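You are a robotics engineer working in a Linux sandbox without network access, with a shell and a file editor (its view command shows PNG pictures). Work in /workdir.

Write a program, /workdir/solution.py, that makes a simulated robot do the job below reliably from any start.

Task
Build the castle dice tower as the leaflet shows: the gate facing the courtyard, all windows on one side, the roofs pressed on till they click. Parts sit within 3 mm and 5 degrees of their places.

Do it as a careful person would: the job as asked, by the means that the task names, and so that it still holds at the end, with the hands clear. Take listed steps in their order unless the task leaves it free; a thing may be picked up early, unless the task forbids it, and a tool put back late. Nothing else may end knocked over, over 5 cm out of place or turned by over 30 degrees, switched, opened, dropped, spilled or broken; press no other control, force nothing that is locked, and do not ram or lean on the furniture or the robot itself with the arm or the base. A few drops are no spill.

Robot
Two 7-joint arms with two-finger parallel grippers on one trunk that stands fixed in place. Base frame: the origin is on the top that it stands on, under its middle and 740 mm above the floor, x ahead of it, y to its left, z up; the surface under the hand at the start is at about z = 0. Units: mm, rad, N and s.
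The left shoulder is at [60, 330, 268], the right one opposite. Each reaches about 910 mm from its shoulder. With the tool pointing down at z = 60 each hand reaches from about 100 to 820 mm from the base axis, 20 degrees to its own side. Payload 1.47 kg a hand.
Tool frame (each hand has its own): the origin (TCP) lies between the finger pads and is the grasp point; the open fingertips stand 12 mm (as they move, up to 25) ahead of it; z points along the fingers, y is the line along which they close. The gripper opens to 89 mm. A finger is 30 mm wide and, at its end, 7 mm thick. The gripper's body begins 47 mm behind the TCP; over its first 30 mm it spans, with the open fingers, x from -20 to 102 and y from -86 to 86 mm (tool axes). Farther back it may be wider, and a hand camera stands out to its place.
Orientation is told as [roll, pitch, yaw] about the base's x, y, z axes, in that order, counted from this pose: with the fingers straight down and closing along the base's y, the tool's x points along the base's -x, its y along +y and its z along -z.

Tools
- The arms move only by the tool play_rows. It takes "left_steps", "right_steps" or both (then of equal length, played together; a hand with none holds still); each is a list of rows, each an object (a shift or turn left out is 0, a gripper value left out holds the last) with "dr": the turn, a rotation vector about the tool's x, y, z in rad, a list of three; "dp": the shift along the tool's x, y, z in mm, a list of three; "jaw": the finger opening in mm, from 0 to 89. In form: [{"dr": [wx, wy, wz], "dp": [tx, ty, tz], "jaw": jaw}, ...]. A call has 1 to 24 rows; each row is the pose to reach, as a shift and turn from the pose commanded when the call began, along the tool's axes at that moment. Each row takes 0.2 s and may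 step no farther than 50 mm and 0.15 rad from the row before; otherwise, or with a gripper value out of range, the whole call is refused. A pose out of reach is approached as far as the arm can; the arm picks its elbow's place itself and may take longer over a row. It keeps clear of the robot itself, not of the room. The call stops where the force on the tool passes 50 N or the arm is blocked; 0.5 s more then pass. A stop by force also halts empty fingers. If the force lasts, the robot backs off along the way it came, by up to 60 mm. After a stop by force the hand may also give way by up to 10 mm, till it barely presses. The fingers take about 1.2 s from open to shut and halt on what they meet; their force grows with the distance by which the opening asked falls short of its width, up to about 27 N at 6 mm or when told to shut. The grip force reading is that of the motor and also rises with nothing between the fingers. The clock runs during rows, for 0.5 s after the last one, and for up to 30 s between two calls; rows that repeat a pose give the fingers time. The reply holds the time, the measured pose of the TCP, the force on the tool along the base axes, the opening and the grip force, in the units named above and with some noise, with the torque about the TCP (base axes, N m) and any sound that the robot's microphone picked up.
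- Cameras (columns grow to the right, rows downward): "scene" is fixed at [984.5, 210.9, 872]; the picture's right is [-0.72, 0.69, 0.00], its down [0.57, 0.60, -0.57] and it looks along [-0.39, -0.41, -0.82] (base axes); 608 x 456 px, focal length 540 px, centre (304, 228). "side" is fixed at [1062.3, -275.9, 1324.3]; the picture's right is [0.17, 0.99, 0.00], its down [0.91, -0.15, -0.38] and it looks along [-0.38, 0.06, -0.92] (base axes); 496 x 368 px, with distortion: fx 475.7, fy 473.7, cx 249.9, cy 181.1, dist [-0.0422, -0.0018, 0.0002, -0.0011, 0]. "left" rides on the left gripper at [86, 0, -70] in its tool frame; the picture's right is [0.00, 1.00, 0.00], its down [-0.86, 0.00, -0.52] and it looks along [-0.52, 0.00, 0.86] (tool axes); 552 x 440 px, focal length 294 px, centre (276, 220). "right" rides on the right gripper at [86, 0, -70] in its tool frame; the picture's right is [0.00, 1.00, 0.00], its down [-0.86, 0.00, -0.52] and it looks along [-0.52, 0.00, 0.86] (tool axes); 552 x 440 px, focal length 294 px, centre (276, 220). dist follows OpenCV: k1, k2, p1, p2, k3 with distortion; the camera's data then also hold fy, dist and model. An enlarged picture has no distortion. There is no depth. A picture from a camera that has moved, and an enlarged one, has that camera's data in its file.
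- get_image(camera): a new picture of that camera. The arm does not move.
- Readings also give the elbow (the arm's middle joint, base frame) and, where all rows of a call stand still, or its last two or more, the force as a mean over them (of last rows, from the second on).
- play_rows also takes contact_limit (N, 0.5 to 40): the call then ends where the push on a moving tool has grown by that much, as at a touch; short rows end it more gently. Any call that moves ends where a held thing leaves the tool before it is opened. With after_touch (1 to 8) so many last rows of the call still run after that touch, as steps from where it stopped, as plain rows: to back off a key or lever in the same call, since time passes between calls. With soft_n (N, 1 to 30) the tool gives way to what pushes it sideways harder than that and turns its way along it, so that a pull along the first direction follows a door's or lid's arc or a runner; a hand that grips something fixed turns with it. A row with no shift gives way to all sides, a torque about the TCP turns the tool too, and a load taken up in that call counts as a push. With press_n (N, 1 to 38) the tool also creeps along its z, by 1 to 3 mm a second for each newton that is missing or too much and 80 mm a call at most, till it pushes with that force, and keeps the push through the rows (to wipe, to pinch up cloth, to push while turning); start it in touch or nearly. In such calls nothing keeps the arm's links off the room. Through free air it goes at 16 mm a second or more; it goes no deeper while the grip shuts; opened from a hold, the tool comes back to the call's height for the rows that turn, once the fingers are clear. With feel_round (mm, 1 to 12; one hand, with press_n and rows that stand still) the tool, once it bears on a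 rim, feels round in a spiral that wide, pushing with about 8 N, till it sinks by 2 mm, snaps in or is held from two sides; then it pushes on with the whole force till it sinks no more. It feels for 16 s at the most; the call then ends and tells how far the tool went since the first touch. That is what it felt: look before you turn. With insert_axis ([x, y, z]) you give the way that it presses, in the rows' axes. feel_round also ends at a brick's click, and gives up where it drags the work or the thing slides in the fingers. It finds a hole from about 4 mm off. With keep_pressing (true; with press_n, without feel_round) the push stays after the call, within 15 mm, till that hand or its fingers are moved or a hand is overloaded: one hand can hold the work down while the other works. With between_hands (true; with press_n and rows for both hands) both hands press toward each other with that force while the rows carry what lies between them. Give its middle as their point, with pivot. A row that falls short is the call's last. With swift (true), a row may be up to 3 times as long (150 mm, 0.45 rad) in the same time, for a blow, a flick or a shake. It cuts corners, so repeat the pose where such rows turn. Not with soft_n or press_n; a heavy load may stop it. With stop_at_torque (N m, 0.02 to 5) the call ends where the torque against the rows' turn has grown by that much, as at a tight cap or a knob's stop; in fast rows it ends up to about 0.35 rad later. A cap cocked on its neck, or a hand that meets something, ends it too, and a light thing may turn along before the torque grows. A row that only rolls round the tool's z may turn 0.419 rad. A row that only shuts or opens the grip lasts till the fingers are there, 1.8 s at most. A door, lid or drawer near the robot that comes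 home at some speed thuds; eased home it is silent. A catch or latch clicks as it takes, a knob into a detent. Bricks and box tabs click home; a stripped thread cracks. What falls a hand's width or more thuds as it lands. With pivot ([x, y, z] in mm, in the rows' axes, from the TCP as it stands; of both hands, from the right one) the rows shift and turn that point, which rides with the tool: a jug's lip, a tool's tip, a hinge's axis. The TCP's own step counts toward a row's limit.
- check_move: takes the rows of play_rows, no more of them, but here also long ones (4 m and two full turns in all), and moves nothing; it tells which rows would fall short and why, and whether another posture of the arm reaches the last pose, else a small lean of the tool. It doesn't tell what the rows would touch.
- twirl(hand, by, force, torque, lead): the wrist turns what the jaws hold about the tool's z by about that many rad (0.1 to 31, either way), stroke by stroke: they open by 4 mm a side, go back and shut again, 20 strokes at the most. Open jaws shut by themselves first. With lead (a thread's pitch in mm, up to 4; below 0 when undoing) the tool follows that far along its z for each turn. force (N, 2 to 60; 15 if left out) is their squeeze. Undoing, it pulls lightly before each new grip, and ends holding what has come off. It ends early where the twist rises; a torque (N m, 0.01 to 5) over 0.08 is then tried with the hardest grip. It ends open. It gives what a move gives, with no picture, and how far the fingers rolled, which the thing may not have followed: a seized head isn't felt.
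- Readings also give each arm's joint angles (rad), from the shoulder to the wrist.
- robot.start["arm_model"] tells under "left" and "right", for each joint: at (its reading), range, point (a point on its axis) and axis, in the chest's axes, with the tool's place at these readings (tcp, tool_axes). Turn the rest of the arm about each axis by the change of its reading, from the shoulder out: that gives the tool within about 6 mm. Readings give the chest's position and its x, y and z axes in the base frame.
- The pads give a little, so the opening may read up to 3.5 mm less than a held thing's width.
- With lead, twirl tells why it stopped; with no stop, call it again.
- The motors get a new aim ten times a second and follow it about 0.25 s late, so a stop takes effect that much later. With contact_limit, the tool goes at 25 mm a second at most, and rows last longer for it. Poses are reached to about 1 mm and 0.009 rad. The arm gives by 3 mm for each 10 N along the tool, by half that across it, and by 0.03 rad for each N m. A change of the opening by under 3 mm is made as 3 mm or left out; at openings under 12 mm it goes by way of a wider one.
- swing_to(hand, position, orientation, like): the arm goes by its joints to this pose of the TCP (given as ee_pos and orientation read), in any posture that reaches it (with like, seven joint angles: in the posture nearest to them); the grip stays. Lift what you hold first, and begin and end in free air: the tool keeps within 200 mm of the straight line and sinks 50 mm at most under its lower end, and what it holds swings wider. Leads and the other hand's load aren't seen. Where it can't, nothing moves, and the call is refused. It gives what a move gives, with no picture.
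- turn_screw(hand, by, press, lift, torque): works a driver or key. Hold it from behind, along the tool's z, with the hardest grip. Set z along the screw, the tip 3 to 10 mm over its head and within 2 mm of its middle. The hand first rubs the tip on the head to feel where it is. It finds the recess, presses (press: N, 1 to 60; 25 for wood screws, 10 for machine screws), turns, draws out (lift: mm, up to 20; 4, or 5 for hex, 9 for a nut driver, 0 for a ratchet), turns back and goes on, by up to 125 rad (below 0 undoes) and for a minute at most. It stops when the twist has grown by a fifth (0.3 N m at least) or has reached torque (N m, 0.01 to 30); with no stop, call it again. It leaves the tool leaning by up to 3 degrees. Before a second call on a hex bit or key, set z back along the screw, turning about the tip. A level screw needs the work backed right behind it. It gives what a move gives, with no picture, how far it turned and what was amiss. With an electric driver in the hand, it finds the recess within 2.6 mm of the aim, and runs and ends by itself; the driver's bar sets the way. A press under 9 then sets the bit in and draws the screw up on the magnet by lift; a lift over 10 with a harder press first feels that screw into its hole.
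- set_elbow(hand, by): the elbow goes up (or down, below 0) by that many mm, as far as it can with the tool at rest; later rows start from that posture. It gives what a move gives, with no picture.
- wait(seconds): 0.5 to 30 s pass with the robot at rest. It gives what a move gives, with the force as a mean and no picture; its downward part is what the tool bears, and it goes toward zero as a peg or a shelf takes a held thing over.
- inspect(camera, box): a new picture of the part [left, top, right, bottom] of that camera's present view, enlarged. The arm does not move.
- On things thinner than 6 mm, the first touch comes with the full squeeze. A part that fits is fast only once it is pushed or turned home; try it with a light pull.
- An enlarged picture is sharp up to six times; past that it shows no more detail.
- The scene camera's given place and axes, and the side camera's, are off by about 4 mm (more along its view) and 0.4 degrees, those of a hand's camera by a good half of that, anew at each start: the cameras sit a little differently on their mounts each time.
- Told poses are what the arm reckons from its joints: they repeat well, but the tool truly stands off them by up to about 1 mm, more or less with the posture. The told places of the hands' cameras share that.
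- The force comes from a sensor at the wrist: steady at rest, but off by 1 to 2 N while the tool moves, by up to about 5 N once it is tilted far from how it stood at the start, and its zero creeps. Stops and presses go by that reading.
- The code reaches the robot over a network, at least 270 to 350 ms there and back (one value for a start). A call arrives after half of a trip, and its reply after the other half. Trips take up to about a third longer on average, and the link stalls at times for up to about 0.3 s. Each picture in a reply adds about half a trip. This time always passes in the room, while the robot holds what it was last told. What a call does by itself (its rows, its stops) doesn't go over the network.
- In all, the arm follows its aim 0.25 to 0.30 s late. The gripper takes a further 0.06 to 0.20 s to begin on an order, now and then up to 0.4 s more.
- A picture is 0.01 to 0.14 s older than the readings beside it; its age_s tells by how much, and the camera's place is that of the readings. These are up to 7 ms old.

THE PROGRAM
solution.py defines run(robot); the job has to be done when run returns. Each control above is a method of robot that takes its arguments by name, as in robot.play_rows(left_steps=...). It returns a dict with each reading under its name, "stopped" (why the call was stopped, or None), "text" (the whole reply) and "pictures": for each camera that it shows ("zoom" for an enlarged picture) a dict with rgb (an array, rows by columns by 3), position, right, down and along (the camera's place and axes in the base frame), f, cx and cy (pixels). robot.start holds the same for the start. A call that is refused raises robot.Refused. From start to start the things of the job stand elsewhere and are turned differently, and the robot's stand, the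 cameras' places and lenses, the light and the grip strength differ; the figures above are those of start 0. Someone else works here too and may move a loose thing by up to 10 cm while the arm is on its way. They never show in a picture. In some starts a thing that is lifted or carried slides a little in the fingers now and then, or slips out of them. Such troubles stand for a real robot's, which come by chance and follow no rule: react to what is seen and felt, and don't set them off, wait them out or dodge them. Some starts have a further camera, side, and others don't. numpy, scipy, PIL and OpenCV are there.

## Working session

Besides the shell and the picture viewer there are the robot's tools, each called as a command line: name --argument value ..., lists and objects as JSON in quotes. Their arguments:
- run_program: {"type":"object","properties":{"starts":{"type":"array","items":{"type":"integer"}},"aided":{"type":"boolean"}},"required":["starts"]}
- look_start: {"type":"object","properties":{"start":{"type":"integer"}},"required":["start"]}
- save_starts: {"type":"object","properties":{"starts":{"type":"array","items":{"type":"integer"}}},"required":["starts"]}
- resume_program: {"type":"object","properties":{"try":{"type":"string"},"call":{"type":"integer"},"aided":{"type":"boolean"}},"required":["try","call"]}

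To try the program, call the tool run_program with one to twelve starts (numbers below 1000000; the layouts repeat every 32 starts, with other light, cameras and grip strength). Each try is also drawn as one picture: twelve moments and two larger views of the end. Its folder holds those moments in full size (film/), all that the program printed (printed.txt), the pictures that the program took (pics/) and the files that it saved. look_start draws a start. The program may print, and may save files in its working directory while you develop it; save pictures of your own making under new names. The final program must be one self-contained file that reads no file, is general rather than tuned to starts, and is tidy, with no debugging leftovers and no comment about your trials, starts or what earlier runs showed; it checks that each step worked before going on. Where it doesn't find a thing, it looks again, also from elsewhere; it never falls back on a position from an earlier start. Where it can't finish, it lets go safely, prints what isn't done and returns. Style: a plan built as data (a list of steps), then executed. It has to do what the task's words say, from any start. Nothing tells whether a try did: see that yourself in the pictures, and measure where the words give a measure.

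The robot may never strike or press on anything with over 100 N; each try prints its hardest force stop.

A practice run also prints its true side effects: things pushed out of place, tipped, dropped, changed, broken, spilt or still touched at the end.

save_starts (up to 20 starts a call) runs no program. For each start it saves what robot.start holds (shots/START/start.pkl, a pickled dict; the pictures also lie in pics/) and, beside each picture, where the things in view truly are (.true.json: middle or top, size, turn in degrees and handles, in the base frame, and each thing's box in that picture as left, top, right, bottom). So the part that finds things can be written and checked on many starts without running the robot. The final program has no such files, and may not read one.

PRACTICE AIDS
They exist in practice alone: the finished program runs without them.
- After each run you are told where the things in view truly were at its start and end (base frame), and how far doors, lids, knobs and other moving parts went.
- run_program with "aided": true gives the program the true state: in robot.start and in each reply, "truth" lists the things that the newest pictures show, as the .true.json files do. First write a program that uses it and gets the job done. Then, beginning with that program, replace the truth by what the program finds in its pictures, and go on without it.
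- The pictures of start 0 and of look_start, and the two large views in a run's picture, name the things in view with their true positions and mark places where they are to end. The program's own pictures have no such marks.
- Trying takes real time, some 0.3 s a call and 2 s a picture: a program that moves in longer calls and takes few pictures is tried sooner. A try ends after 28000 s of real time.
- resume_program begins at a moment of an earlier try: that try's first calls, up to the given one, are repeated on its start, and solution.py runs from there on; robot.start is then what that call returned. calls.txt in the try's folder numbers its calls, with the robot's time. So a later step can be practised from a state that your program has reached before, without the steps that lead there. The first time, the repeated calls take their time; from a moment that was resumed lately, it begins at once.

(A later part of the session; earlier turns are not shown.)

```bash
cd /workdir && cat src/f_table.py
```

```text
# ------------------------------------------------------------------ what is on the table

GROUNDS = {"courtyard": COURT_TOP, "orange tray": TRAY_FLOOR, "white tray": TRAY_FLOOR}
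OVERVIEW = 285.0  # the tool's height for a look over the table
FAINT, DOUBTFUL, SEEN, GOOD, CERTAIN = 0.33, 0.45, 0.62, 0.72, 0.88  # qualities of a fit


@dataclass(eq=False)
class Thing:
    kind: str
    home: str  # the ground on which to look for it first
    pose: np.ndarray = None  # where it was last seen
    known: bool = False  # whether it is still taken to be there
    seat: np.ndarray = None  # its place in the courtyard's frame, once it is built in
    berth: np.ndarray = None  # where it was first seen
    clicked: bool = False

    @property
    def shape(self):
        return SHAPES[self.kind]

    @property
    def middle(self):
        return apply(self.pose, self.shape.middle)


class Table:
    """Keeps track of the things on the table and moves the arms among them."""

    def __init__(self, robot, things):
        self.robot, self.things = robot, things
        readings = dict(robot.start)
        self.arms = [Arm(robot, side, readings) for side in ("left", "right")]
        self.arms[0].twin, self.arms[1].twin = self.arms[1].parked_bulk(), self.arms[0].parked_bulk()
        self.fixtures = [(stand_shape(), np.eye(4))]
        self.leaflet = headroom_shape(), np.eye(4)
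        self.courtyard = self.all("courtyard")[0]
        self.courtyard.seat = np.eye(4)

    def all(self, kind):
        return [thing for thing in self.things if thing.kind == kind]

    def known(self, *but):
        return [thing for thing in self.things if thing.known and thing not in but]

    def built(self):
        return [thing for thing in self.things if thing.seat is not None and thing is not self.courtyard]

    def solids(self, *but):
        return [(thing.shape, thing.pose) for thing in self.known(*but)] + self.fixtures + [self.leaflet]

    def occluders(self, arm, *but):
        return self.solids(*but) + [(fingers_shape(round(arm.opening)), arm.tool)]

    def ground(self, point):
        """The level of what a loose part would stand on at the point."""
        for thing in self.known():
            if thing.kind in GROUNDS and (np.abs(apply(inv(thing.pose), point)) < thing.shape.corners.max(0))[:2].all():
                return GROUNDS[thing.kind]
        return 0.0

    def relocate(self, thing, pose):
        """Notes where a thing is; what is built on the courtyard goes with it."""
        if thing is self.courtyard:
            for part in self.built():
                part.pose = pose @ inv(thing.pose) @ part.pose
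        if thing.pose is None:
            thing.berth = pose
            if thing.shape.holder and lean(pose) < 0.2:
                self.fixtures.append((thing.shape.holder, pose))
        thing.pose, thing.known = pose, True

    # ---- getting about

    def park(self, *but):
        for arm in self.arms:
            if not (arm in but or arm.resting or self.move(arm, arm.rest)):
                raise Trouble(f"the {arm.side} arm cannot get out of the way")

    def travel(self, arm, goal):
        """Parks the other arm and moves this one to the goal, if need be by way of its own resting place."""
        self.park(arm)
        if not (self.move(arm, goal) or (self.move(arm, arm.rest) and self.move(arm, goal))):
            arm.goal = goal
            raise Trouble(f"the {arm.side} arm finds no clear way")

    def move(self, arm, goal):
        """Takes the hand to the goal by a clear way; tells whether there was one."""
        arm.goal = goal
        if norm(arm.tool[:3, 3] - goal[:3, 3]) > 15 or angle_between(arm.tool, goal) > 0.15:
            busy = [other.bulk(other.joints, other.opening) for other in self.arms if not (other is arm or other.resting)]
            rise, postures = next(routes(arm, goal, self.solids(arm.load) + busy), (0, None))
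            if not postures:
                return False
            if rise:
                arm.glide(shifted(arm.tool, rise * UP))
            for joints in postures:
                arm.swing(joints)
        if norm(arm.tool[:3, 3] - goal[:3, 3]) > 4 or angle_between(arm.tool, goal) > 0.03:
            arm.glide(goal)
        return True

    def hover_over(self, point):
        """Brings a hand high above the point, with its camera looking down on it; gives that arm, or None."""
        options, ring = [], Shape.circle(*point[:2], 45, 55, 12)
        for arm in [arm for arm in self.arms if arm.load] or self.arms:
            outward = np.arctan2(*(point - arm.chain.points[0])[1::-1])
            turns, tilts = np.array(list(product(np.arange(-90, 91, 30) * DEG, (0, 0.25, 0.5)))).T
            tools = np.array([frame((*point[:2], 0), outward, -tilt) @ frame(OVERVIEW * UP, np.pi + turn) @ DOWN
                              for turn, tilt in zip(turns, tilts)]) @ frame((0.2 * OVERVIEW, 0, 0))
            solids = self.solids(arm.load)
            shown = np.array([unhidden(ring, eye, solids).mean() for eye in (tools @ arm.mount)[:, :3, 3]])
            costs = posture_costs(arm, tools, 89, solids, least=20) + np.abs(turns) + 4 * tilts + 6 * (1 - shown)
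            options.append((costs.min() + norm(point - arm.tool[:3, 3]) / 300, tools[costs.argmin()], arm))
        cost, tool, arm = min(options, key=lambda option: option[0])
        if not np.isfinite(cost):
            return None
        self.travel(arm, tool)
        if not arm.load and arm.opening < 80:
            arm.jaw(89)
        return arm

    # ---- finding things

    def candidates(self, view, thing, others):
        """Where the thing may be in the view, in any of the ways it can lie; the likeliest first."""
        ground = (lambda point: 0.0) if thing.kind in GROUNDS else self.ground
        shape, missing = thing.shape, [other for other in self.all(thing.kind) if not other.known]
        found = [result for rest in shape.rests for result in search(view, shape, rest, ground, others, 5 + 3 * len(missing))]
        found += [lock_on(view, shape, other.berth, 4, others) for other in missing
                  if other.berth is not None and view.inside(view.project(other.berth[:3, 3]))]
        return sorted(found, key=lambda result: 0.03 * lean(result.pose) - result.quality)

    def is_free(self, view, thing, pose):
        """Whether no other known part takes up that room, and none of the same look shows at that spot."""
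        shape, middle = thing.shape, apply(pose, thing.shape.middle)
        inside = apply(pose, [(solid.mean(0) + corner) / 2 for solid in shape.solids for corner in solid])
        sight_line = middle + np.outer(np.arange(-20, 21, 2), middle - view.eye) / norm(middle - view.eye)
        for other in self.known(thing):
            if thing.kind not in GROUNDS and other.kind not in GROUNDS:
                alike = other.shape.colour == shape.colour and abs(lean(other.pose) - lean(pose)) < 0.3
                gaps = [other.shape.distance(apply(inv(other.pose), points)).min() for points in (inside, sight_line)]
                if gaps[0] < -1 or (alike and gaps[1] < 2):
                    return False
        return True

    def note_sighting(self, thing, pose, view, others):
        if thing.shape.ramp is not None and lean(pose) < 0.2:
            pose = storey_turn(view, thing.shape, pose, others, thing.pose if thing.known else None)
        self.relocate(thing, pose)

    def close_up(self, arm, thing, pose, others):
        """An enlarged picture of where the thing should be, and its best fit in that."""
        view = arm.look(thing.shape.surroundings(pose, 20))
        result = lock_on(view, thing.shape, pose, 4, others)
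        if result.quality < CERTAIN:
            rivals = [rival for rival in self.candidates(view, thing, others) if self.is_free(view, thing, rival.pose)]
            if rivals and rivals[0].quality > result.quality + 0.05:
                result = rivals[0]
        if FAINT / 2 < result.quality < GOOD:
            askew = lock_on_askew(view, thing.shape, result.pose, others)
            lowest = apply(askew.pose, thing.shape.corners)[:, 2].min() - self.ground(askew.pose[:3, 3])
            if askew.quality > max(result.quality + 0.12, GOOD) and -6 < lowest < 16 and lean(askew.pose) > 0.12:
                result = askew
        return view, result

    def take_stock(self, arm, view, kind):
        """Notes the missing things of this kind that the view shows; a doubtful one gets a closer picture."""
        wanted = [thing for thing in self.all(kind) if not thing.known]
        doubts = 2 + len(wanted)
        others = self.occluders(arm, *self.built() * (kind in GROUNDS))
        for result in self.candidates(view, wanted[0], others):
            if not wanted or result.quality < FAINT or not self.is_free(view, wanted[0], result.pose):
                continue
            best_view = view
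            if result.quality < CERTAIN and kind not in GROUNDS:
                doubts -= 1
                if doubts < 0:
                    break
                best_view, result = self.close_up(arm, wanted[0], result.pose, others)
            if result.quality > (DOUBTFUL if kind in GROUNDS else SEEN) and self.is_free(view, wanted[0], result.pose):
                self.note_sighting(wanted.pop(), result.pose, best_view, others)

    def is_gone(self, arm, view, thing):
        """Whether the thing ought to show in the view, and shows neither there nor in a closer picture."""
        shape, others = thing.shape, self.occluders(arm, thing)
        points = apply(thing.pose, shape.samples(apply(inv(thing.pose), view.eye), shape.radius / 10)[0])
        if (view.inside(view.project(points)) & unhidden(points, view.eye, others)).mean() < 0.65:
            return False
        if lock_on(view, shape, thing.pose, 3, others).quality > SEEN:
            return False
        return lock_on(arm.look(shape.surroundings(thing.pose, 15)), shape, thing.pose, 3, others).quality < DOUBTFUL

    def overview(self, place, things):
        """Looks down on the place for whichever of the things are missing."""
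        arm = self.hover_over(place)
        if arm:
            view = arm.look(Shape.circle(*place[:2], 0, 185))
            known = self.known()
            for thing in self.known(arm.load, *self.built()):
                thing.known = not self.is_gone(arm, view, thing)
            for kind in dict.fromkeys(thing.kind for thing in self.things if thing in things + known and not thing.known):
                self.take_stock(arm, view, kind)

    def seek(self, things, hints=()):
        """Looks at the hinted places, at the things' last places and ever farther round, till all are found."""
        places = list(hints) + [thing.middle for thing in things if thing.pose is not None and not thing.known]
        grounds = [thing for thing in self.known() if thing.kind in GROUNDS]
        places += [ground.middle for ground in sorted(grounds, key=lambda ground: ground.kind != things[0].home)]
        places += [*Shape.circle(*places[0], 130, 4), *Shape.circle(*places[0], 320, 7)]
        for k, place in enumerate(places):
            if all(thing.known for thing in things):
                return
            if all(norm((place - earlier)[:2]) > 60 for earlier in places[:k]) and place[0] > 100:
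                self.overview(place, things)
        for thing in things:
            if not thing.known:
                raise Trouble(f"the {thing.kind} cannot be found")

    def sight(self, arm, thing):
        """Measures the pose of a loose thing from close by."""
        others = self.occluders(arm, thing)
        view, result = self.close_up(arm, thing, thing.pose, others)
        if result.quality < (DOUBTFUL if thing.shape.farthest(thing.pose, result.pose) < 3 else SEEN):
            thing.known = False
            raise Trouble(f"the {thing.kind} is not where it was")
        self.note_sighting(thing, result.pose, view, others)

    def hints(self, scene, kind):
        """Where the scene camera suggests that a ground lies, with the mat round it."""
        def merit(result):
            border = SHAPES[kind].surroundings(result.pose, 30) * (1, 1, 0)
            return result.quality + 0.5 * scene.tinge("mat", border).mean()

        found = sorted(self.candidates(scene, self.all(kind)[0], []), key=merit, reverse=True)
        return [result.pose[:3, 3] for result in found[:4]] or [np.array([480.0, 0.0, 0.0])]

    def survey(self):
        """Finds the leaflet, the courtyard, the trays and the parts on them."""
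        self.park()
        scene = View(self.robot.get_image(camera="scene")["pictures"]["scene"])
        hints = {kind: self.hints(scene, kind) for kind in GROUNDS}
        tents = [find_tent([scene], shape, facing(hints["courtyard"][0])) for shape in LEAFLETS]
        shape, tent = max(zip(LEAFLETS, tents), key=lambda pair: pair[1].quality)
        self.leaflet = shape, tent.pose
        self.seek([self.courtyard], hints["courtyard"])
        views = [scene] + [arm.look() for arm in self.arms if not arm.resting]
        self.leaflet = shape, find_tent(views, shape, np.array([[*tent.pose[:2, 3], heading(tent.pose)]])).pose
        for kind in GROUNDS:
            self.seek([thing for thing in self.things if thing.home == kind], hints[kind][:1])

    def free_places(self, thing, rests):
        """Poses on the trays in which a part can be set down, lying in one of these ways."""
        shape = thing.shape
        trays = [tray for tray in self.known(self.courtyard) if tray.kind in GROUNDS]
        grid = list(product(*[np.linspace(-1, 1, 16) * (half - shape.radius) for half in (128, 115)], (TRAY_FLOOR,)))
        spots = np.concatenate([apply(tray.pose, grid) for tray in trays])
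        room = np.min([other.distance(apply(inv(pose), spots + 4 * UP)) for other, pose in self.solids(thing, *trays)], 0)
        detour = norm(spots - self.courtyard.middle, axis=1) + 0.3 * norm(spots - thing.middle, axis=1)
        best = []
        for k in np.argsort(detour - 4 * np.minimum(room, shape.radius + 50)):
            if room[k] > shape.radius + 5 and all(norm(spots[k] - spot) > 55 for spot in best):
                best.append(spots[k])
        return [shape.stood(frame(spot, yaw) @ shifted(rest, -apply(rest, shape.middle)), TRAY_FLOOR)
                for spot, yaw, rest in product(best[:6], np.arange(0, 360, 30) * DEG, rests)]
```

```bash
cd /workdir && cat src/g_builder.py
```

```text
# ------------------------------------------------------------------ building

# where to aim a round part, in turn: along and across the camera's view
ASIDES = [(0, 0), (0, 0), (-1, 0), (1, 0), (0, 1), (0, -1), (-2, 0), (2, 0), (0, 0),
          (1.3, 1.3), (-1.3, -1.3), (1.3, -1.3), (-1.3, 1.3), (-3.5, 0), (3.5, 0), (-5, 0), (5, 0)]
# the angles by which a pennant may point aside as it goes into a hole, the least first
FLAG_TURNS = np.array(sorted(range(-150, 181, 30), key=abs)) * DEG


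@dataclass(frozen=True)
class Fitting:
    """How a part goes into or onto the one under it."""
    depth: float  # from the first touch to where it rests
    caught: float  # the depth from which it can no longer stand on the rim
    tilt: tuple = None  # degrees toward x and y with which a square part is dipped in
    force: float = 2.0


@dataclass(frozen=True)
class Step:
    action: str
    kind: str
    on: str = None
    fitting: Fitting = None
    seats: tuple = ()  # x, y, z and heading in degrees, in the courtyard's frame


class Builder(Table):
    """Carries out the steps."""

    checked = False  # whether the castle was looked over since it was last worked on

    def work_off(self, plan):
        """Keeps at the first step that is not done, and recovers from mishaps."""
        mishaps = Counter()
        for _ in range(80):
            step = next((step for step in plan if self.left_of(step)), None)
            if step is None or mishaps[step] > 7:
                return
            self.checked = False
            if not self.attempt(getattr(self, step.action), step):
                mishaps[step] += 1
                for arm in self.arms:
                    arm.shunned.append(arm.goal)
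                    any(self.attempt(self.let_go, arm) for _ in range(3))
                if any(arm.load for arm in self.arms):
                    return
                if self.built():
                    self.attempt(self.check)

    def attempt(self, action, *arguments):
        try:
            action(*arguments)
        except (Trouble, self.robot.Refused) as trouble:
            print(f"{action.__name__}: {trouble}")
            return False
        return True

    def left_of(self, step):
        """What a step still has to do: the empty seats, the parts to press or to turn, or the last look."""
        if step.action == "check":
            return not self.checked
        if step.action == "press":
            return [thing for thing in self.all(step.kind) if not thing.clicked]
        if step.action == "turn":
            return [thing for thing in self.all(step.kind) if thing.seat is None or abs(heading(thing.seat)) > 2 * DEG]
        taken = [thing.seat for thing in self.all(step.kind) if thing.seat is not None]
        seats = [frame(seat[:3], seat[3] * DEG) for seat in step.seats]
        return [seat for seat in seats if all(apart(seat, other) > 1 for other in taken)]

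    def let_go(self, arm):
        """Sets what the hand still holds down on a tray, and lifts the hand."""
        thing = arm.load
        if thing and thing.seat is not None:
            self.release(arm)
        elif thing:
            places = self.free_places(thing, thing.shape.rests)
            lifted = [shifted(place, arm.grip.dig * UP) for place in places]
            costs = grip_costs(arm, [arm.grip], lifted, self.solids(thing), letting_go=True)[0]
            costs += 0.005 * np.arange(len(costs))
            for k in np.argsort(costs)[:5]:
                if arm.load and np.isfinite(costs[k]):
                    self.attempt(self.set_down, arm, places[k])
            if arm.load:
                self.set_down(arm, arm.origin)
        self.lift_off(arm)

    def lift_off(self, arm):
        """Raises an empty hand if it is near anything."""
        if clearance(carried(arm.tool[None], hand_balls(round(arm.opening))), self.solids())[0] < 14:
            arm.glide(shifted(arm.tool, HOVER * UP))

    # ---- taking and putting down

    def fetch(self, step):
        """Builds one part in, or sets it down in a way that lets it be built in."""
        loose = [thing for thing in self.all(step.kind) if thing.seat is None]
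        self.seek([self.courtyard] + ([thing for thing in loose if thing.known] or loose)[:1])
        thing = max((thing for thing in loose if thing.known), key=lambda thing: round(lean(thing.pose)))
        seats = [seat @ turn for seat in self.left_of(step) for turn in equal_turns(thing.shape)]
        for _ in range(4):
            ways = self.choose(thing, [self.courtyard.pose @ seat for seat in seats])
            if not ways:
                self.drag(thing)
                raise Trouble(f"no grip suited the {thing.kind} where it lay")
            if self.approach(thing, ways[0]):
                break
        else:
            raise Trouble(f"the {thing.kind} shows differently from each side")
        first, last = ways[0], ways[-1]
        self.take(thing, first)
        first.arm.glide(shifted(first.arm.tool, HOVER * UP))
        if last is not first:
            self.hand_over(thing, first, last)
        seat = inv(self.courtyard.pose) @ last.end
        if min(apart(seat, other) for other in seats) < 1:
            self.build_in(last.arm, step, seat)
        else:
            self.set_down(last.arm, last.end)

    def choose(self, thing, goals):
        """The transfers to make now; they end at one of the goals, or else at a better place to start from."""
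        shape, solids, places = thing.shape, self.solids(thing), self.free_places(thing, thing.shape.steady)
        plan = partial(best_transfer, self.arms, shape, thing.pose, solids=solids)
        flat = shape.nips and abs(thing.pose[2, 1]) > 0.75
        sides_unknown = shape.ramp is not None and lean(thing.pose) > 0.6
        if not sides_unknown:
            turns = FLAG_TURNS if shape.sway else FLAG_TURNS[:1]
            ends = [goal @ frame(yaw=turn) for goal, turn in product(goals, turns)]
            tolls = np.tile(0.8 * (turns != 0) + 0.4 * np.abs(turns), len(goals))
            ways = best_handover(self.arms, shape, thing.pose, ends, solids, tolls) if flat else [plan(ends, tolls=tolls)]
            if ways and ways[0]:
                return ways
        if flat:
            way = plan([place for place in places if apart(place, thing.pose) > 50], holds=nips)
        else:
            way = (plan([place for place in places if not sides_unknown or lean(place) < 0.2], onward=goals)
                   or plan([place for place in places if lean(place) < lean(thing.pose) - 0.5]))
        return [way] if way else []

    def approach(self, thing, way):
        """Brings the hand over the part and looks again; tells whether the transfer still suits."""
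        arm, planned = way.arm, way.source
        if arm.opening > way.grip.opening + 3:
            arm.jaw(way.grip.opening)
        self.travel(arm, shifted(planned @ way.grip.hold, HOVER * UP))
        self.sight(arm, thing)
        way.source = min(thing.pose @ np.array(equal_turns(thing.shape)), key=partial(angle_between, planned))
        cost = posture_costs(arm, (way.source @ way.grip.hold)[None], way.grip.opening, self.solids(thing), least=0.3)
        return thing.shape.farthest(way.source, planned) < 6 and np.isfinite(cost[0])

    def take(self, thing, way):
        arm, grip = way.arm, way.grip
        tool, point = way.source @ grip.hold @ frame((0, 0, grip.dig)), (0, 0, fingertip(grip.width))
        arm.glide(shifted(tool, (HOVER - 15) * UP), point=point, jaw=grip.opening)
        if abs(arm.opening - grip.opening) > 2:
            arm.jaw(grip.opening)
        arm.glide(tool, pace=4, point=point, contact_limit=5)
        reached = norm(arm.tool[:3, 3] - tool[:3, 3]) < 2.5
        if reached:
            arm.jaw(0)
        if not reached or abs(arm.opening - grip.width) > 1.8:
            arm.jaw(grip.opening)
            arm.glide(shifted(arm.tool, HOVER * UP))
            thing.known = False
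            raise Trouble(f"the fingers did not get hold of the {thing.kind}")
        hold = inv(inv(arm.tool) @ way.source)
        centring = (inv(grip.hold) - inv(hold))[1, 3]
        arm.grip = replace(grip, hold=hold @ frame((0, -centring, 0)))
        arm.load, arm.origin = thing, way.source

    def hand_over(self, thing, first, second):
        """The first hand holds the part up, the second takes it, and the first draws back."""
        giver, taker = first.arm, second.arm
        self.travel(giver, first.end @ giver.grip.hold)
        self.measure_load(giver, giver.look(thing.shape.surroundings(thing.pose, 15)))
        second.source = thing.pose @ inv(first.end) @ second.source
        taker.jaw(second.grip.opening)
        if not self.move(taker, shifted(second.source @ second.grip.hold, HOVER * UP)):
            raise Trouble(f"the {taker.side} hand cannot get at the {thing.kind}")
        self.take(thing, second)
        giver.load, taker.origin = None, thing.berth
        giver.jaw(first.grip.width + 2 * RELEASE)
        giver.glide(giver.tool @ frame((0, 0, -80)))

    def fingertips_over(self, tip, solids):
        """Shuts the hand that best reaches the point and brings it above; gives the arm and its pose in touch."""
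        tools = np.array([frame(tip, yaw, tilt) @ DOWN @ frame((0, 0, -fingertip(0)))
                          for yaw, tilt in product(np.arange(0, 360, 15) * DEG, (0, -0.2, 0.2))])
        costs = np.array([posture_costs(arm, tools, 0, solids) + arm.resting
                          + [0.3 * angle_between(arm.tool, tool) + 10 * lean(tool @ DOWN) for tool in tools]
                          for arm in self.arms])
        if not np.isfinite(costs.min()):
            raise Trouble("no hand reaches it with its fingertips")
        which, how = np.unravel_index(costs.argmin(), costs.shape)
        arm, tool = self.arms[which], tools[how]
        if arm.opening > 2:
            arm.jaw(0)
        self.travel(arm, shifted(tool, HOVER * UP))
        return arm, tool

    def drag(self, thing):
        """Draws a part toward more room, with the shut fingertips on top of it."""
        corners, solids = apply(thing.pose, thing.shape.corners), self.solids(thing)
        shifts = Shape.circle(0, 0, 0, 40, 16)
        room = [sum(np.clip(np.min([shape.distance(apply(inv(pose), corners + share * shift + 3 * UP))
                                    for shape, pose in solids], axis=0), -5, 15).mean() for share in (0.3, 0.6, 1))
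                for shift in shifts]
        thing.known = False
        arm, tool = self.fingertips_over(np.r_[thing.middle[:2], corners[:, 2].max() + 3], solids)
        arm.glide(shifted(tool, 5 * UP))
        if arm.glide(shifted(tool, -20 * UP), pace=1, contact_limit=3)["stopped"]:
            shift = shifts[np.argmax(room)] @ arm.tool[:3, :3]
            arm.bear_down([{"dp": (shift * k / 16).tolist()} for k in range(1, 17)], 4, soft_n=8)
        arm.glide(shifted(arm.tool, HOVER * UP))

    def release(self, arm):
        width, arm.load = arm.grip.width, None
        arm.jaw(width + 2 * RELEASE)
        arm.glide(shifted(arm.tool, HOVER * UP))

    def set_down(self, arm, place):
        thing = arm.load
        self.travel(arm, shifted(place, HOVER * UP) @ arm.grip.hold)
        self.measure_load(arm, arm.look(thing.shape.surroundings(thing.pose, 15)))
        if arm.aim(shifted(place, 15 * UP), within=2):
            arm.carry(shifted(place, -5 * UP), pace=1, force=2)
        self.release(arm)
        thing.pose = place

    # ---- building in

    def measure_load(self, arm, view):
        """Measures how the part sits in the fingers; that it has slid is believed only on good evidence."""
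        shape, pose = arm.load.shape, arm.load.pose
        others, about = self.occluders(arm, arm.load), arm.tool @ frame((0, 0, fingertip(arm.grip.width) - 8))
        near = partial(best_start, view, shape, others=others, about=about)
        depth, twist, swing = 0.1 if shape.turns or arm.grip.felt else 0.5, 0.012, 0.02 + 3 * shape.sway
        start = near(pose, (3, 0, 0, 0, swing, 0))
        best = fit(view, shape, pose, (1.5, 0.3, depth, 0.004, swing, twist), others, about, start)
        for pitch in np.linspace(-0.32, 0.32, 9) if best.quality < 0.8 else ():
            start = near(about @ frame(pitch=pitch) @ inv(about) @ pose, (7, 0, 9, 0, 0.04, 0))
            start = near(start, (2, 0, 2, 0, 0.04, 0))
            slid = fit(view, shape, pose, (5, 0.3, 8, 0.004, 0.3, twist), others, about, start)
            slid.quality -= 0.1 + 0.008 * shape.farthest(pose, slid.pose)
            best = max(best, slid, key=lambda result: result.quality)
        if shape.farthest(pose, best.pose) > 2:
            swung = fit(view, shape, pose, (5, 0.3, depth, 0.004, 0.3, twist), others, about, best.pose)
            best = swung if swung.quality > best.quality + 0.03 else best
        if best.quality > 0.38:
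            arm.holds_at(best.pose)
        if shape.sway and lean(pose) < 0.3:
            arm.holds_at(plumbed(view, shape, arm.load.pose, about))

    def feel_load(self, arm, mouth, fitting):
        """Takes a touch on the rim as a measure of how far from the camera the part is held."""
        pose = arm.load.pose
        height = apply(pose, arm.load.shape.corners)[:, 2].min() - mouth[2, 3]
        error = height - np.clip(height, -np.inf if fitting.tilt else -1.2, 0.3)
        ray = pose[:3, 3] - (arm.tool @ arm.mount)[:3, 3]
        if 0 < abs(error) < 12 and abs(ray[2]) > 0.35 * norm(ray):
            arm.holds_at(shifted(pose, -ray * error / ray[2]))
            arm.grip = replace(arm.grip, felt=True)

    def follow(self, arm, view, host):
        """Refits a built part that should be about where it was; tells whether it is."""
        others = self.occluders(arm, host)
        from_aside = abs(view.eye[2] - host.middle[2]) < 0.4 * norm(view.eye - host.middle)
        start = best_start(view, host.shape, host.pose, (5, 5, 1.5 * from_aside, 0, 0, 0.05), others)
        result = fit(view, host.shape, host.pose, (5, 5, 0.3, 1e-5, 1e-5, 0.1), others, start=start)
        if result.quality > DOUBTFUL:
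            self.relocate(host, result.pose)
        return result.quality > DOUBTFUL

    def host(self, step, seat):
        return min(self.all(step.on), key=lambda host: apart(host.seat, seat))

    def target(self, host, seat, fitting):
        """The seat's pose now. A square part takes its heading from its host, any other from the courtyard."""
        pose = host.pose @ inv(host.seat) @ seat
        return pose if fitting.tilt else frame(pose[:3, 3], heading(self.courtyard.pose @ seat))

    def mouth_seen(self, arm, host, seat, fitting, height=None):
        """Looks at the held part and its host together; gives the pose in which it would just touch."""
        thing = arm.load
        for _ in range(3):
            mouth = shifted(self.target(host, seat, fitting), fitting.depth * UP)
            if height:
                arm.carry(shifted(mouth, height * UP))
            view = arm.look(np.r_[thing.shape.surroundings(thing.pose, 6), Shape.circle(*mouth[:3, 3], 40)])
            self.measure_load(arm, view)
            if self.follow(arm, view, host):
                return shifted(self.target(host, seat, fitting), fitting.depth * UP)
            arm.glide(shifted(arm.tool, HOVER * UP))
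            self.courtyard.known = False
            self.seek([self.courtyard])
            self.travel(arm, shifted(self.target(host, seat, fitting), HOVER * UP) @ arm.grip.hold)
        raise Trouble(f"the {host.kind} does not show under the {thing.kind}")

    def build_in(self, arm, step, seat):
        thing, fitting = arm.load, step.fitting
        host = self.host(step, seat)
        self.travel(arm, shifted(self.target(host, seat, fitting), HOVER * UP) @ arm.grip.hold)
        for attempt in range(4 if fitting.tilt else len(ASIDES)):
            for height in (None,) if fitting.tilt else (8,) if attempt else (22, 8):
                mouth = self.mouth_seen(arm, host, seat, fitting, height)
            if (self.dip_in if fitting.tilt else self.drop_in)(arm, mouth, fitting, attempt):
                break
            rise = max(0, mouth[2, 3] - thing.pose[2, 3]) + (12 if fitting.tilt else 8)
            self.feel_load(arm, mouth, fitting)
            arm.glide(shifted(arm.tool, rise * UP), pace=8)
            if fitting.tilt and arm.carry(shifted(mouth, 15 * UP)):
                arm.carry(shifted(mouth, 48 * UP))
        else:
            raise Trouble(f"the {thing.kind} does not go into its place")
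        self.release(arm)
        self.confirm(arm, thing, step, seat)

    def dip_in(self, arm, mouth, fitting, attempt):
        """Dips a square part's low corner into the socket, slides it till it drops in and sets it upright."""
        side = (-1) ** (len(self.built()) + attempt)
        along, across = side * DEG * np.array(fitting.tilt)
        start = mouth @ frame((-2.1 * side, -1.5 * side, 0), pitch=along, roll=-across)
        if not (arm.carry(shifted(mouth, 18 * UP)) and arm.aim(shifted(start, 7 * UP), within=0.7)):
            return False
        idle = arm.force
        arm.carry(shifted(start, -8 * UP), pace=1, force=fitting.force)
        for slides in range(7):
            if mouth[2, 3] - arm.load.pose[2, 3] > fitting.caught:
                break
            if slides == 6 or arm.load.pose[2, 3] > mouth[2, 3] + 3.5:
                return False
            free = side * (idle - arm.force) @ mouth[:3, :2] < 2.2  # along which of its axes no wall is met yet
            shift = np.round((inv(arm.tool) @ mouth)[:3, :2] @ (side * free))
            arm.bear_down([{"dp": [0, 0, 0]}] + [{"dp": shift.tolist()}] * 5, 3 if free.any() else 8)
        turn = to_vector(inv(arm.tool) @ mouth @ arm.grip.hold)[3:]
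        arm.bear_down([{"dr": (turn * min(1, k / 6)).tolist()} for k in range(1, 11)], 4,
                      pivot=inv(arm.grip.hold)[:3, 3].tolist())
        return mouth[2, 3] - arm.load.pose[2, 3] > 3

    def drop_in(self, arm, mouth, fitting, attempt):
        """Lowers a round part straight onto its peg or into its hole; later attempts aim a little aside."""
        away = heading(arm.tool @ arm.mount @ frame(pitch=-np.pi / 2))
        aside = apply(frame(yaw=away), (*ASIDES[attempt], 0))
        if not arm.aim(shifted(mouth, aside + 4 * UP)):
            return False
        touched = not arm.carry(shifted(mouth, aside - (fitting.depth + 5) * UP), pace=1, force=fitting.force)
        return touched and mouth[2, 3] - arm.load.pose[2, 3] > fitting.caught

    def confirm(self, arm, thing, step, seat):
        """Looks whether the part sits in its seat, and counts it as built in if so."""
        shape, host = thing.shape, self.host(step, seat)
        thing.seat, thing.pose = None, self.target(host, seat, step.fitting)
        view = arm.look(shape.surroundings(thing.pose, 22))
        self.follow(arm, view, host)
        target, others = self.target(host, seat, step.fitting), self.occluders(arm, thing)
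        about, play, sway = shifted(target, 7 * UP), 0.4 if shape.sway else 3, 0.004 + shape.sway
        start = best_start(view, shape, target, (play, play, 0, *[1.7 * shape.sway] * 2, 0.1 * bool(shape.turns)),
                           others, about)
        result = fit(view, shape, target, (play, play, 0.3, sway, sway, 0.1), others, about, start)
        shift, turn = np.split(to_vector(inv(target) @ result.pose), 2)
        thing.pose, thing.known = result.pose, result.quality > DOUBTFUL
        if not thing.known or norm(shift) > 2.8 or (shape.turns > 1 and abs(turn[2]) > 4 * DEG):
            raise Trouble(f"the {thing.kind} does not sit right")
        thing.pose = frame((*result.pose[:2, 3], target[2, 3]), heading(target) + turn[2])
        thing.seat = seat @ frame(yaw=turn[2] * bool(shape.sway))

    def turn(self, step):
        """Takes a pennant by its top and turns it in its pillar, toward where the flag has to point."""
        thing = self.left_of(step)[0]
        way = best_turn(self.arms, thing.shape, thing.pose, -heading(thing.seat), self.solids(thing))
        if way is None:
            raise Trouble(f"no hand can turn the {thing.kind}")
        arm = way.arm
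        arm.jaw(way.grip.opening)
        self.travel(arm, shifted(way.source @ way.grip.hold, HOVER * UP))
        self.confirm(arm, thing, step, thing.seat)
        way.source = thing.pose
        self.take(thing, way)
        spin = heading(inv(thing.pose) @ way.end) * arm.tool[2, :3]
        count = int(norm(spin) / 0.13) + 2
        arm.play([{"dr": (spin * min(1, k / count)).tolist()} for k in range(1, count + 3)],
                 pivot=inv(arm.grip.hold)[:3, 3].tolist(), contact_limit=12)
        seat = frame(thing.seat[:3, 3], heading(inv(self.courtyard.pose) @ thing.pose))
        self.release(arm)
        self.confirm(arm, thing, step, seat)

    def press(self, step):
        """Presses one roof home with the shut fingers, harder each time, till it clicks."""
        roof = self.left_of(step)[0]
        tip = apply(roof.pose, roof.shape.corners[:, 2].max() * UP)
        arm, tool = self.fingertips_over(tip, self.solids(*self.all(step.kind)))
        clicks = arm.clicks
        for force in (20, 28, 36):
            arm.glide(shifted(tool, 4 * UP))
            if not arm.glide(shifted(tool, -8 * UP), pace=1, contact_limit=3)["stopped"]:
                break
            arm.bear_down([{}] * 6, force)
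            arm.glide(shifted(arm.tool, 15 * UP))
            roof.clicked = arm.clicks > clicks
            if roof.clicked:
                break
        if not roof.clicked:
            raise Trouble("the roof did not click")

    def check(self, step=None):
        """Looks the castle over; a part that has left its seat counts as loose again."""
        self.seek([self.courtyard])
        arm = self.hover_over(apply(self.courtyard.pose, (RAMPART_X, 0, 0)))
        if arm is None:
            raise Trouble("no hand gets above the castle")
        view = arm.look(np.concatenate([apply(part.pose, part.shape.corners) for part in [self.courtyard] + self.built()]))
        if not self.follow(arm, view, self.courtyard):
            self.courtyard.known = False
            self.seek([self.courtyard])
            raise Trouble("the courtyard was not where it had been")
        for part in sorted(self.built(), key=lambda part: -part.seat[2, 3]):
            part.known = not self.is_gone(arm, view, part)
            if not part.known:
                print(f"check: a {part.kind} has left its seat")
                part.seat, part.clicked = None, False
        self.checked = True


# ------------------------------------------------------------------ the leaflet's plan

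FLOOR = COURT_TOP - SOCKET_DEPTH
STOREY = Fitting(SOCKET_DEPTH, caught=1.8, tilt=(2, 2))
POLE = Fitting(14, caught=11)

PLAN = [
    Step("fetch", "pillar", "courtyard", Fitting(SOCKET_DEPTH, caught=2.5, tilt=(4, 4)),
         ((PILLAR_X, -SIDE_Y, FLOOR, 0), (PILLAR_X, SIDE_Y, FLOOR, 0))),
    Step("fetch", "short rampart", "courtyard", Fitting(SOCKET_DEPTH, caught=2.8, tilt=(3, 4.5)),
         ((PILLAR_X, 0, FLOOR, 90),)),
    Step("fetch", "long rampart", "courtyard", Fitting(SOCKET_DEPTH, caught=2.8, tilt=(1.5, 4)),
         ((RAMPART_X, -SIDE_Y, FLOOR, 0), (RAMPART_X, SIDE_Y, FLOOR, 0))),
    Step("fetch", "gatehouse", "courtyard", STOREY, ((TOWER_X, 0, FLOOR, 0),)),
    Step("fetch", "beige storey", "gatehouse", STOREY, ((TOWER_X, 0, 62, 0),)),
    Step("fetch", "purple storey", "beige storey", STOREY, ((TOWER_X, 0, 104, 0),)),
    Step("fetch", "crown", "purple storey", STOREY, ((TOWER_X, 0, 146, 0),)),
    Step("fetch", "roof", "crown", Fitting(4.8, caught=3, force=6),
         tuple((TOWER_X + x, y, 181.2, 0) for x, y in product((-PEG_XY, PEG_XY), repeat=2))),
    Step("press", "roof"),
    Step("fetch", "red pennant", "pillar", POLE, ((PILLAR_X, -SIDE_Y, 38, 0),)),
    Step("turn", "red pennant", "pillar", POLE),
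    Step("fetch", "yellow pennant", "pillar", POLE, ((PILLAR_X, SIDE_Y, 38, 0),)),
    Step("turn", "yellow pennant", "pillar", POLE),
    Step("check", "castle"),
]

KIT = {  # what lies where, the larger things first
    "courtyard": ["courtyard"],
    "orange tray": ["orange tray", "purple storey", "beige storey", "gatehouse", "crown"],
    "white tray": ["white tray", *2 * ["long rampart"], "short rampart", *4 * ["roof"], *2 * ["pillar"],
                   "red pennant", "yellow pennant"],
}


def run(robot):
    builder = Builder(robot, [Thing(kind, home) for home, kinds in KIT.items() for kind in kinds])
    if builder.attempt(builder.survey):
        builder.work_off(PLAN)
    builder.attempt(builder.park)
    undone = [f"{step.action} {step.kind}" for step in PLAN if builder.left_of(step)]
    print("Not done: " + ", ".join(undone) if undone else "The castle is built.")
```

```bash
cd /workdir && cat dev/sum.py | head -40; python dev/sum.py 025_start2 025_start3 025_start36 025_start51 | cut -c1-260 | head -150
```

```text
"""compact summary of a run: one line a part"""
import sys,re
for run in sys.argv[1:]:
    print('#####',run); cur=''
    last=''
    for l in open(f'/workdir/runs/{run}/dev.txt'):
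        l=l.rstrip(); t=l.split()
        if not t: continue
        m=re.match(r'\s+#(\d+) t(\d+)',l)
        if m: last=f'#{m[1]}'
        if l.startswith('=='):
            print(cur); cur=last+' '+re.sub(r' w[\d.]+ from.*','',l[3:]).replace('  ',' ').replace('tilt ','')+':'
        elif not l.startswith(' '): cur+=f' !!{last} '+l
        elif m and 'heard' in l: cur+=' ['+re.search(r"heard: ([^']*)",l)[1]+']'
        elif t[0].startswith('#') and t[1]=='look': cur+=f' L{t[2]}' if t[3] in('sight','overview') else ''
        elif t[0] in('sight','follow','confirm','measure_load'):
            q=re.search(r'q(\d\.\d+)',l)[1]; d=[float(x) for x in re.search(r'd\[(.*?)\]',l)[1].split()]; n=sum(x*x for x in d)**.5
            cur+=' '+t[0][0]+q.lstrip('0')+(f'({n:.1f})' if n>2 else '')
        elif t[0]=='in': cur+=' <'+('ok' if 'True' in l else 'MISS')+' '+re.search(r'd\[(.*?)\]',l)[1].split()[2]+'>'
        elif 'REFUSED' in l: cur+=' R'
    print(cur,last)
##### 025_start2
 L0 L2 L5
#15 pillar left c0.0 0>0: L16 s.81 !!#36 fetch: the pillar slipped out of the fingers
#36 pillar left c0.0 0>0: L17 s.90 !!#44 fetch: the pillar slipped out of the fingers L18
#46 pillar RELAY left c3.0 3>13: L21 s.65(2.7) s.79(7.6) m.58
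#66 pillar left c2.2 65>22: L23 s.84
#68 pillar left c2.3 66>22: L24 s.84 m.66 f.92 <ok -7.08> f.85 c.78
#88 pillar left c0.0 1>0: L27 s.83 m.57 f.93 <ok -6.33> f.96 c.71
#110 short rampart left c0.0 0>0: L30 s.82 !!#121 fetch: the short rampart slipped out of the fingers f.96 L32
#128 short rampart RELAY left c2.1 0>0: L36 s.31(3.3) s.71(4.6) !!#135 fetch: the short rampart is not where it was f.95 L38
#144 short rampart RELAY left c2.1 0>0: L43 s.44 s.77
#152 short rampart HAND left c2.2 17>90:
#152 short rampart HAND right c0.3 0>0: L44 s.53(2.9) s.80(5.2) !!#161 fetch: the fingers did not get hold of the short rampart f.95 L46
#168 short rampart RELAY left c2.1 0>0: L50 s.43 s.78
#175 short rampart HAND left c2.6 17>90:
#175 short rampart HAND right c2.2 23>23: L51 s.71 s.72 !!#184 fetch: the fingers did not get hold of the short rampart f.96 L53
#191 short rampart RELAY left c2.1 0>0: L56 s.45 s.75
#197 short rampart HAND left c3.2 17>90:
#197 short rampart HAND right c0.3 0>0: L57 s.58(3.4) s.81(5.4) !!#206 fetch: the fingers did not get hold of the short rampart f.96 L59
#213 short rampart RELAY left c2.1 0>0: L63 s.42 s.75
#220 short rampart HAND left c3.7 17>90:
#220 short rampart HAND right c2.2 23>23: L64 s.70 s.71 !!#229 fetch: the fingers did not get hold of the short rampart f.95 L66
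#236 short rampart RELAY left c2.1 0>0: L71 s.45 s.76
#244 short rampart HAND left c4.1 17>90:
#244 short rampart HAND right c0.3 0>0: L72 s.55(3.0) s.80(5.3) !!#253 fetch: the fingers did not get hold of the short rampart f.96 L74
#260 short rampart RELAY left c2.1 0>0: L78 s.44 s.75
#267 short rampart HAND left c4.7 17>90:
#267 short rampart HAND right c2.2 23>23: L79 s.70 s.71 !!#276 fetch: the fingers did not get hold of the short rampart f.95 !!#281 Not done: fetch short rampart, fetch long rampart, fetch red pennant, turn red pennant, fetch yellow pennant, turn yellow pennan
##### 025_start3
 L0 L2 L4
#13 pillar left c0.0 1>0: L13 s.90 !!#32 fetch: the pillar slipped out of the fingers
#32 pillar left c0.0 0>0: L14 s.88 !!#40 fetch: the pillar slipped out of the fingers L15
#42 pillar left c0.0 0>0: L18 s.86 m.65 f1.00 <ok -6.2> f.97 c.79
#66 pillar right c0.3 1>0: L21 s.87 m.80 f1.00 <ok -5.75> f.96 c.85
#89 short rampart left c0.4 0>0: L24 s.82 !!#101 fetch: the short rampart slipped out of the fingers f.99 L26
#109 short rampart RELAY left c2.0 7>0: L28 s.50(2.0) s.86(2.5) m.64(2.1)
#127 short rampart HAND left c0.1 0>90:
#127 short rampart HAND right c0.4 0>0: L30 s.73(4.0) m.72 m.72(2.8) f.99 <ok -4.88> f.97 c.88
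#162 long rampart right c0.1 0>0: L34 s.95 !!#172 fetch: the long rampart slipped out of the fingers f.99
#174 long rampart left c0.3 0>0: L36 s.95 !!#186 fetch: the long rampart slipped out of the fingers f.99 L38
#191 long rampart HAND left c0.5 0>90:
#191 long rampart HAND right c0.0 0>0: L41 s.81 m.68 m.78 f.99 <ok -6.56> f.99 c.96
#226 long rampart HAND left c0.5 0>90:
#226 long rampart HAND right c0.0 0>0: L45 s.67
#230 long rampart NO WAY: !!#238 fetch: no grip suited the long rampart where it lay f.98 L47
#246 long rampart NO WAY: !!#254 fetch: no grip suited the long rampart where it lay f.98 L49
#261 long rampart NO WAY: !!#270 fetch: no grip suited the long rampart where it lay f.98 L52
#277 long rampart NO WAY: !!#296 fetch: no grip suited the long rampart where it lay f.98 L65
#301 long rampart NO WAY: !!#311 fetch: no grip suited the long rampart where it lay f.97 L69
#316 long rampart NO WAY: !!#324 fetch: no grip suited the long rampart where it lay f.97 !!#329 Not done: fetch long rampart, fetch red pennant, turn red pennant, fetch yellow pennant, turn yellow pennant !!#329 peak MB 367 cpu 131 #329
##### 025_start36
 L0 L2 L5 L13 L17 L18
#37 pillar right c0.3 1>0: L19 s.86 !!#49 fetch: the pillar slipped out of the fingers
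#49 pillar right c0.0 0>0: L20 s.83 !!#57 fetch: the pillar slipped out of the fingers L21
#59 pillar NO WAY: !!#69 fetch: no grip suited the pillar where it lay
#69 pillar NO WAY: !!#74 fetch: no grip suited the pillar where it lay L24
#76 pillar RELAY right c4.1 13>13: L29 s.88 m.80
#97 pillar right c2.5 50>37: L31 s.81 m.72 f.89 <ok -5.81> f.90 c.78
#117 pillar right c3.6 21>67: L34 s.81 m.77 f.92 <ok -6.63> f.96 c.76
#136 short rampart RELAY left c0.3 0>0: L37 s.93 !!#148 fetch: the short rampart slipped out of the fingers f.98 L39
#156 short rampart RELAY left c2.5 0>0: L40 s.55 s.75(10.2)
#160 short rampart NO WAY: !!#168 fetch: no grip suited the short rampart where it lay f.97 L42
#175 short rampart NO WAY: !!#184 fetch: no grip suited the short rampart where it lay f.97 L45
#191 short rampart RELAY left c3.6 0>0: L46 s.54 s.82(2.5)
#195 short rampart NO WAY: !!#203 fetch: no grip suited the short rampart where it lay f.97 L48
#210 short rampart RELAY left c2.6 0>0: L49 s.46 s.81(4.6)
#214 short rampart RELAY left c2.6 11>0: L50 s.82 m.64
#230 short rampart HAND left c0.1 0>90:
#230 short rampart HAND right c0.3 0>0: L52 s.75(2.3) m.67 m.57(2.4) f.95 <ok -4.43> f.97 c.90
#261 long rampart right c0.3 8>7: L56 s.93 !!#271 fetch: the long rampart slipped out of the fingers f.97
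#273 long rampart left c1.0 15>15: L58 s.96 !!#285 fetch: the long rampart slipped out of the fingers f.98 L60 L65 L67 L68 L72
#312 long rampart NO WAY: !!#312 fetch: no hand reaches it with its fingertips f.98
#316 long rampart HAND left c0.8 0>90:
#316 long rampart HAND right c0.0 0>0: L74 s.75(2.2) !!#327 fetch: the fingers did not get hold of the long rampart f.97 L76 L81 L84 L85
#349 long rampart HAND left c0.5 3>90:
#349 long rampart HAND right c0.3 0>0: L87 s.90 m.74 m.76 f.98 <ok -5.94> f.99 c.88
#383 long rampart NO WAY: !!#392 fetch: no grip suited the long rampart where it lay f.97 L92
#398 long rampart NO WAY: !!#415 fetch: no grip suited the long rampart where it lay f.95 L103
#420 long rampart NO WAY: !!#432 fetch: no grip suited the long rampart where it lay f.97 L109
#437 long rampart NO WAY: !!#448 fetch: no grip suited the long rampart where it lay f.94 !!#453 Not done: fetch long rampart, fetch red pennant, turn red pennant, fetch yellow pennant, turn yellow pennant !!#453 peak MB 346 cpu 326 #453
##### 025_start51
 L0 L2 L4
#15 pillar right c0.3 0>0: L12 s.87 !!#34 fetch: the pillar slipped out of the fingers
#34 pillar right c0.0 0>0: L13 s.78 !!#42 fetch: the pillar slipped out of the fingers L14
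#44 pillar left c3.1 43>45: L15 s.86 m.86 f.98 <ok -6.29> f.95 c.86
#67 pillar left c0.1 0>0: L18 s.91 m.64 f.97 <ok -6.38> f.96 c.85
#87 short rampart right c0.6 7>8: L21 s.96 !!#100 fetch: the short rampart slipped out of the fingers f1.00 L23
#107 short rampart right c0.4 15>0: L25 s.91 m.64 f.98 <ok -6.59> f.91 c.97
#133 long rampart right c0.0 0>0: L28 s.97 !!#143 fetch: the long rampart slipped out of the fingers f.98
#145 long rampart right c0.3 0>0: L30 s.95 !!#156 fetch: the long rampart slipped out of the fingers f.98 L32
#162 long rampart left c0.2 1>0: L34 s.58 s.93(8.7) m.51 f.99 <ok -6.7> f.98 c.98
#185 long rampart left c0.6 7>7: L37 s.96 m.81 f.98 <ok -6.41> f.96 c.95
#205 red pennant right c0.4 3>0: L40 s.73 !!#218 fetch: the red pennant slipped out of the fingers f.95 L42
#225 red pennant HAND right c2.2 5>90:
#225 red pennant HAND left c0.1 0>0: L44 s.82 m.57 m.73 f.67 m.69 f.82 <ok -15.03> f.80 c.72
#263 yellow pennant right c1.4 20>22: L49 s.73 !!#275 fetch: the yellow pennant slipped out of the fingers f.93 L51
#282 yellow pennant NO WAY: !!#282 fetch: no hand reaches it with its fingertips f.93 L53 L54 L55
#296 yellow pennant NO WAY: !!#296 fetch: no hand reaches it with its fingertips f.94 L59 L60 L61 L65 L66 L67 !!#325 fetch: the yellow pennant cannot be found f.93 L69 L70 L71 L75 L76 L77 !!#351 fetch: the yellow pennant cannot be found f.93 L79 L83 L85
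#368 yellow pennant NO WAY: !!#368 fetch: no hand reaches it with its fingertips f.93 L88 L89 L90
#383 yellow pennant NO WAY: !!#383 fetch: no hand reaches it with its fingertips f.93 L94 L95 L97
#400 yellow pennant NO WAY: !!#400 fetch: no hand reaches it with its fingertips f.93 !!#409 Not done: fetch yellow pennant, turn yellow pennant !!#409 peak MB 402 cpu 232 #409
```

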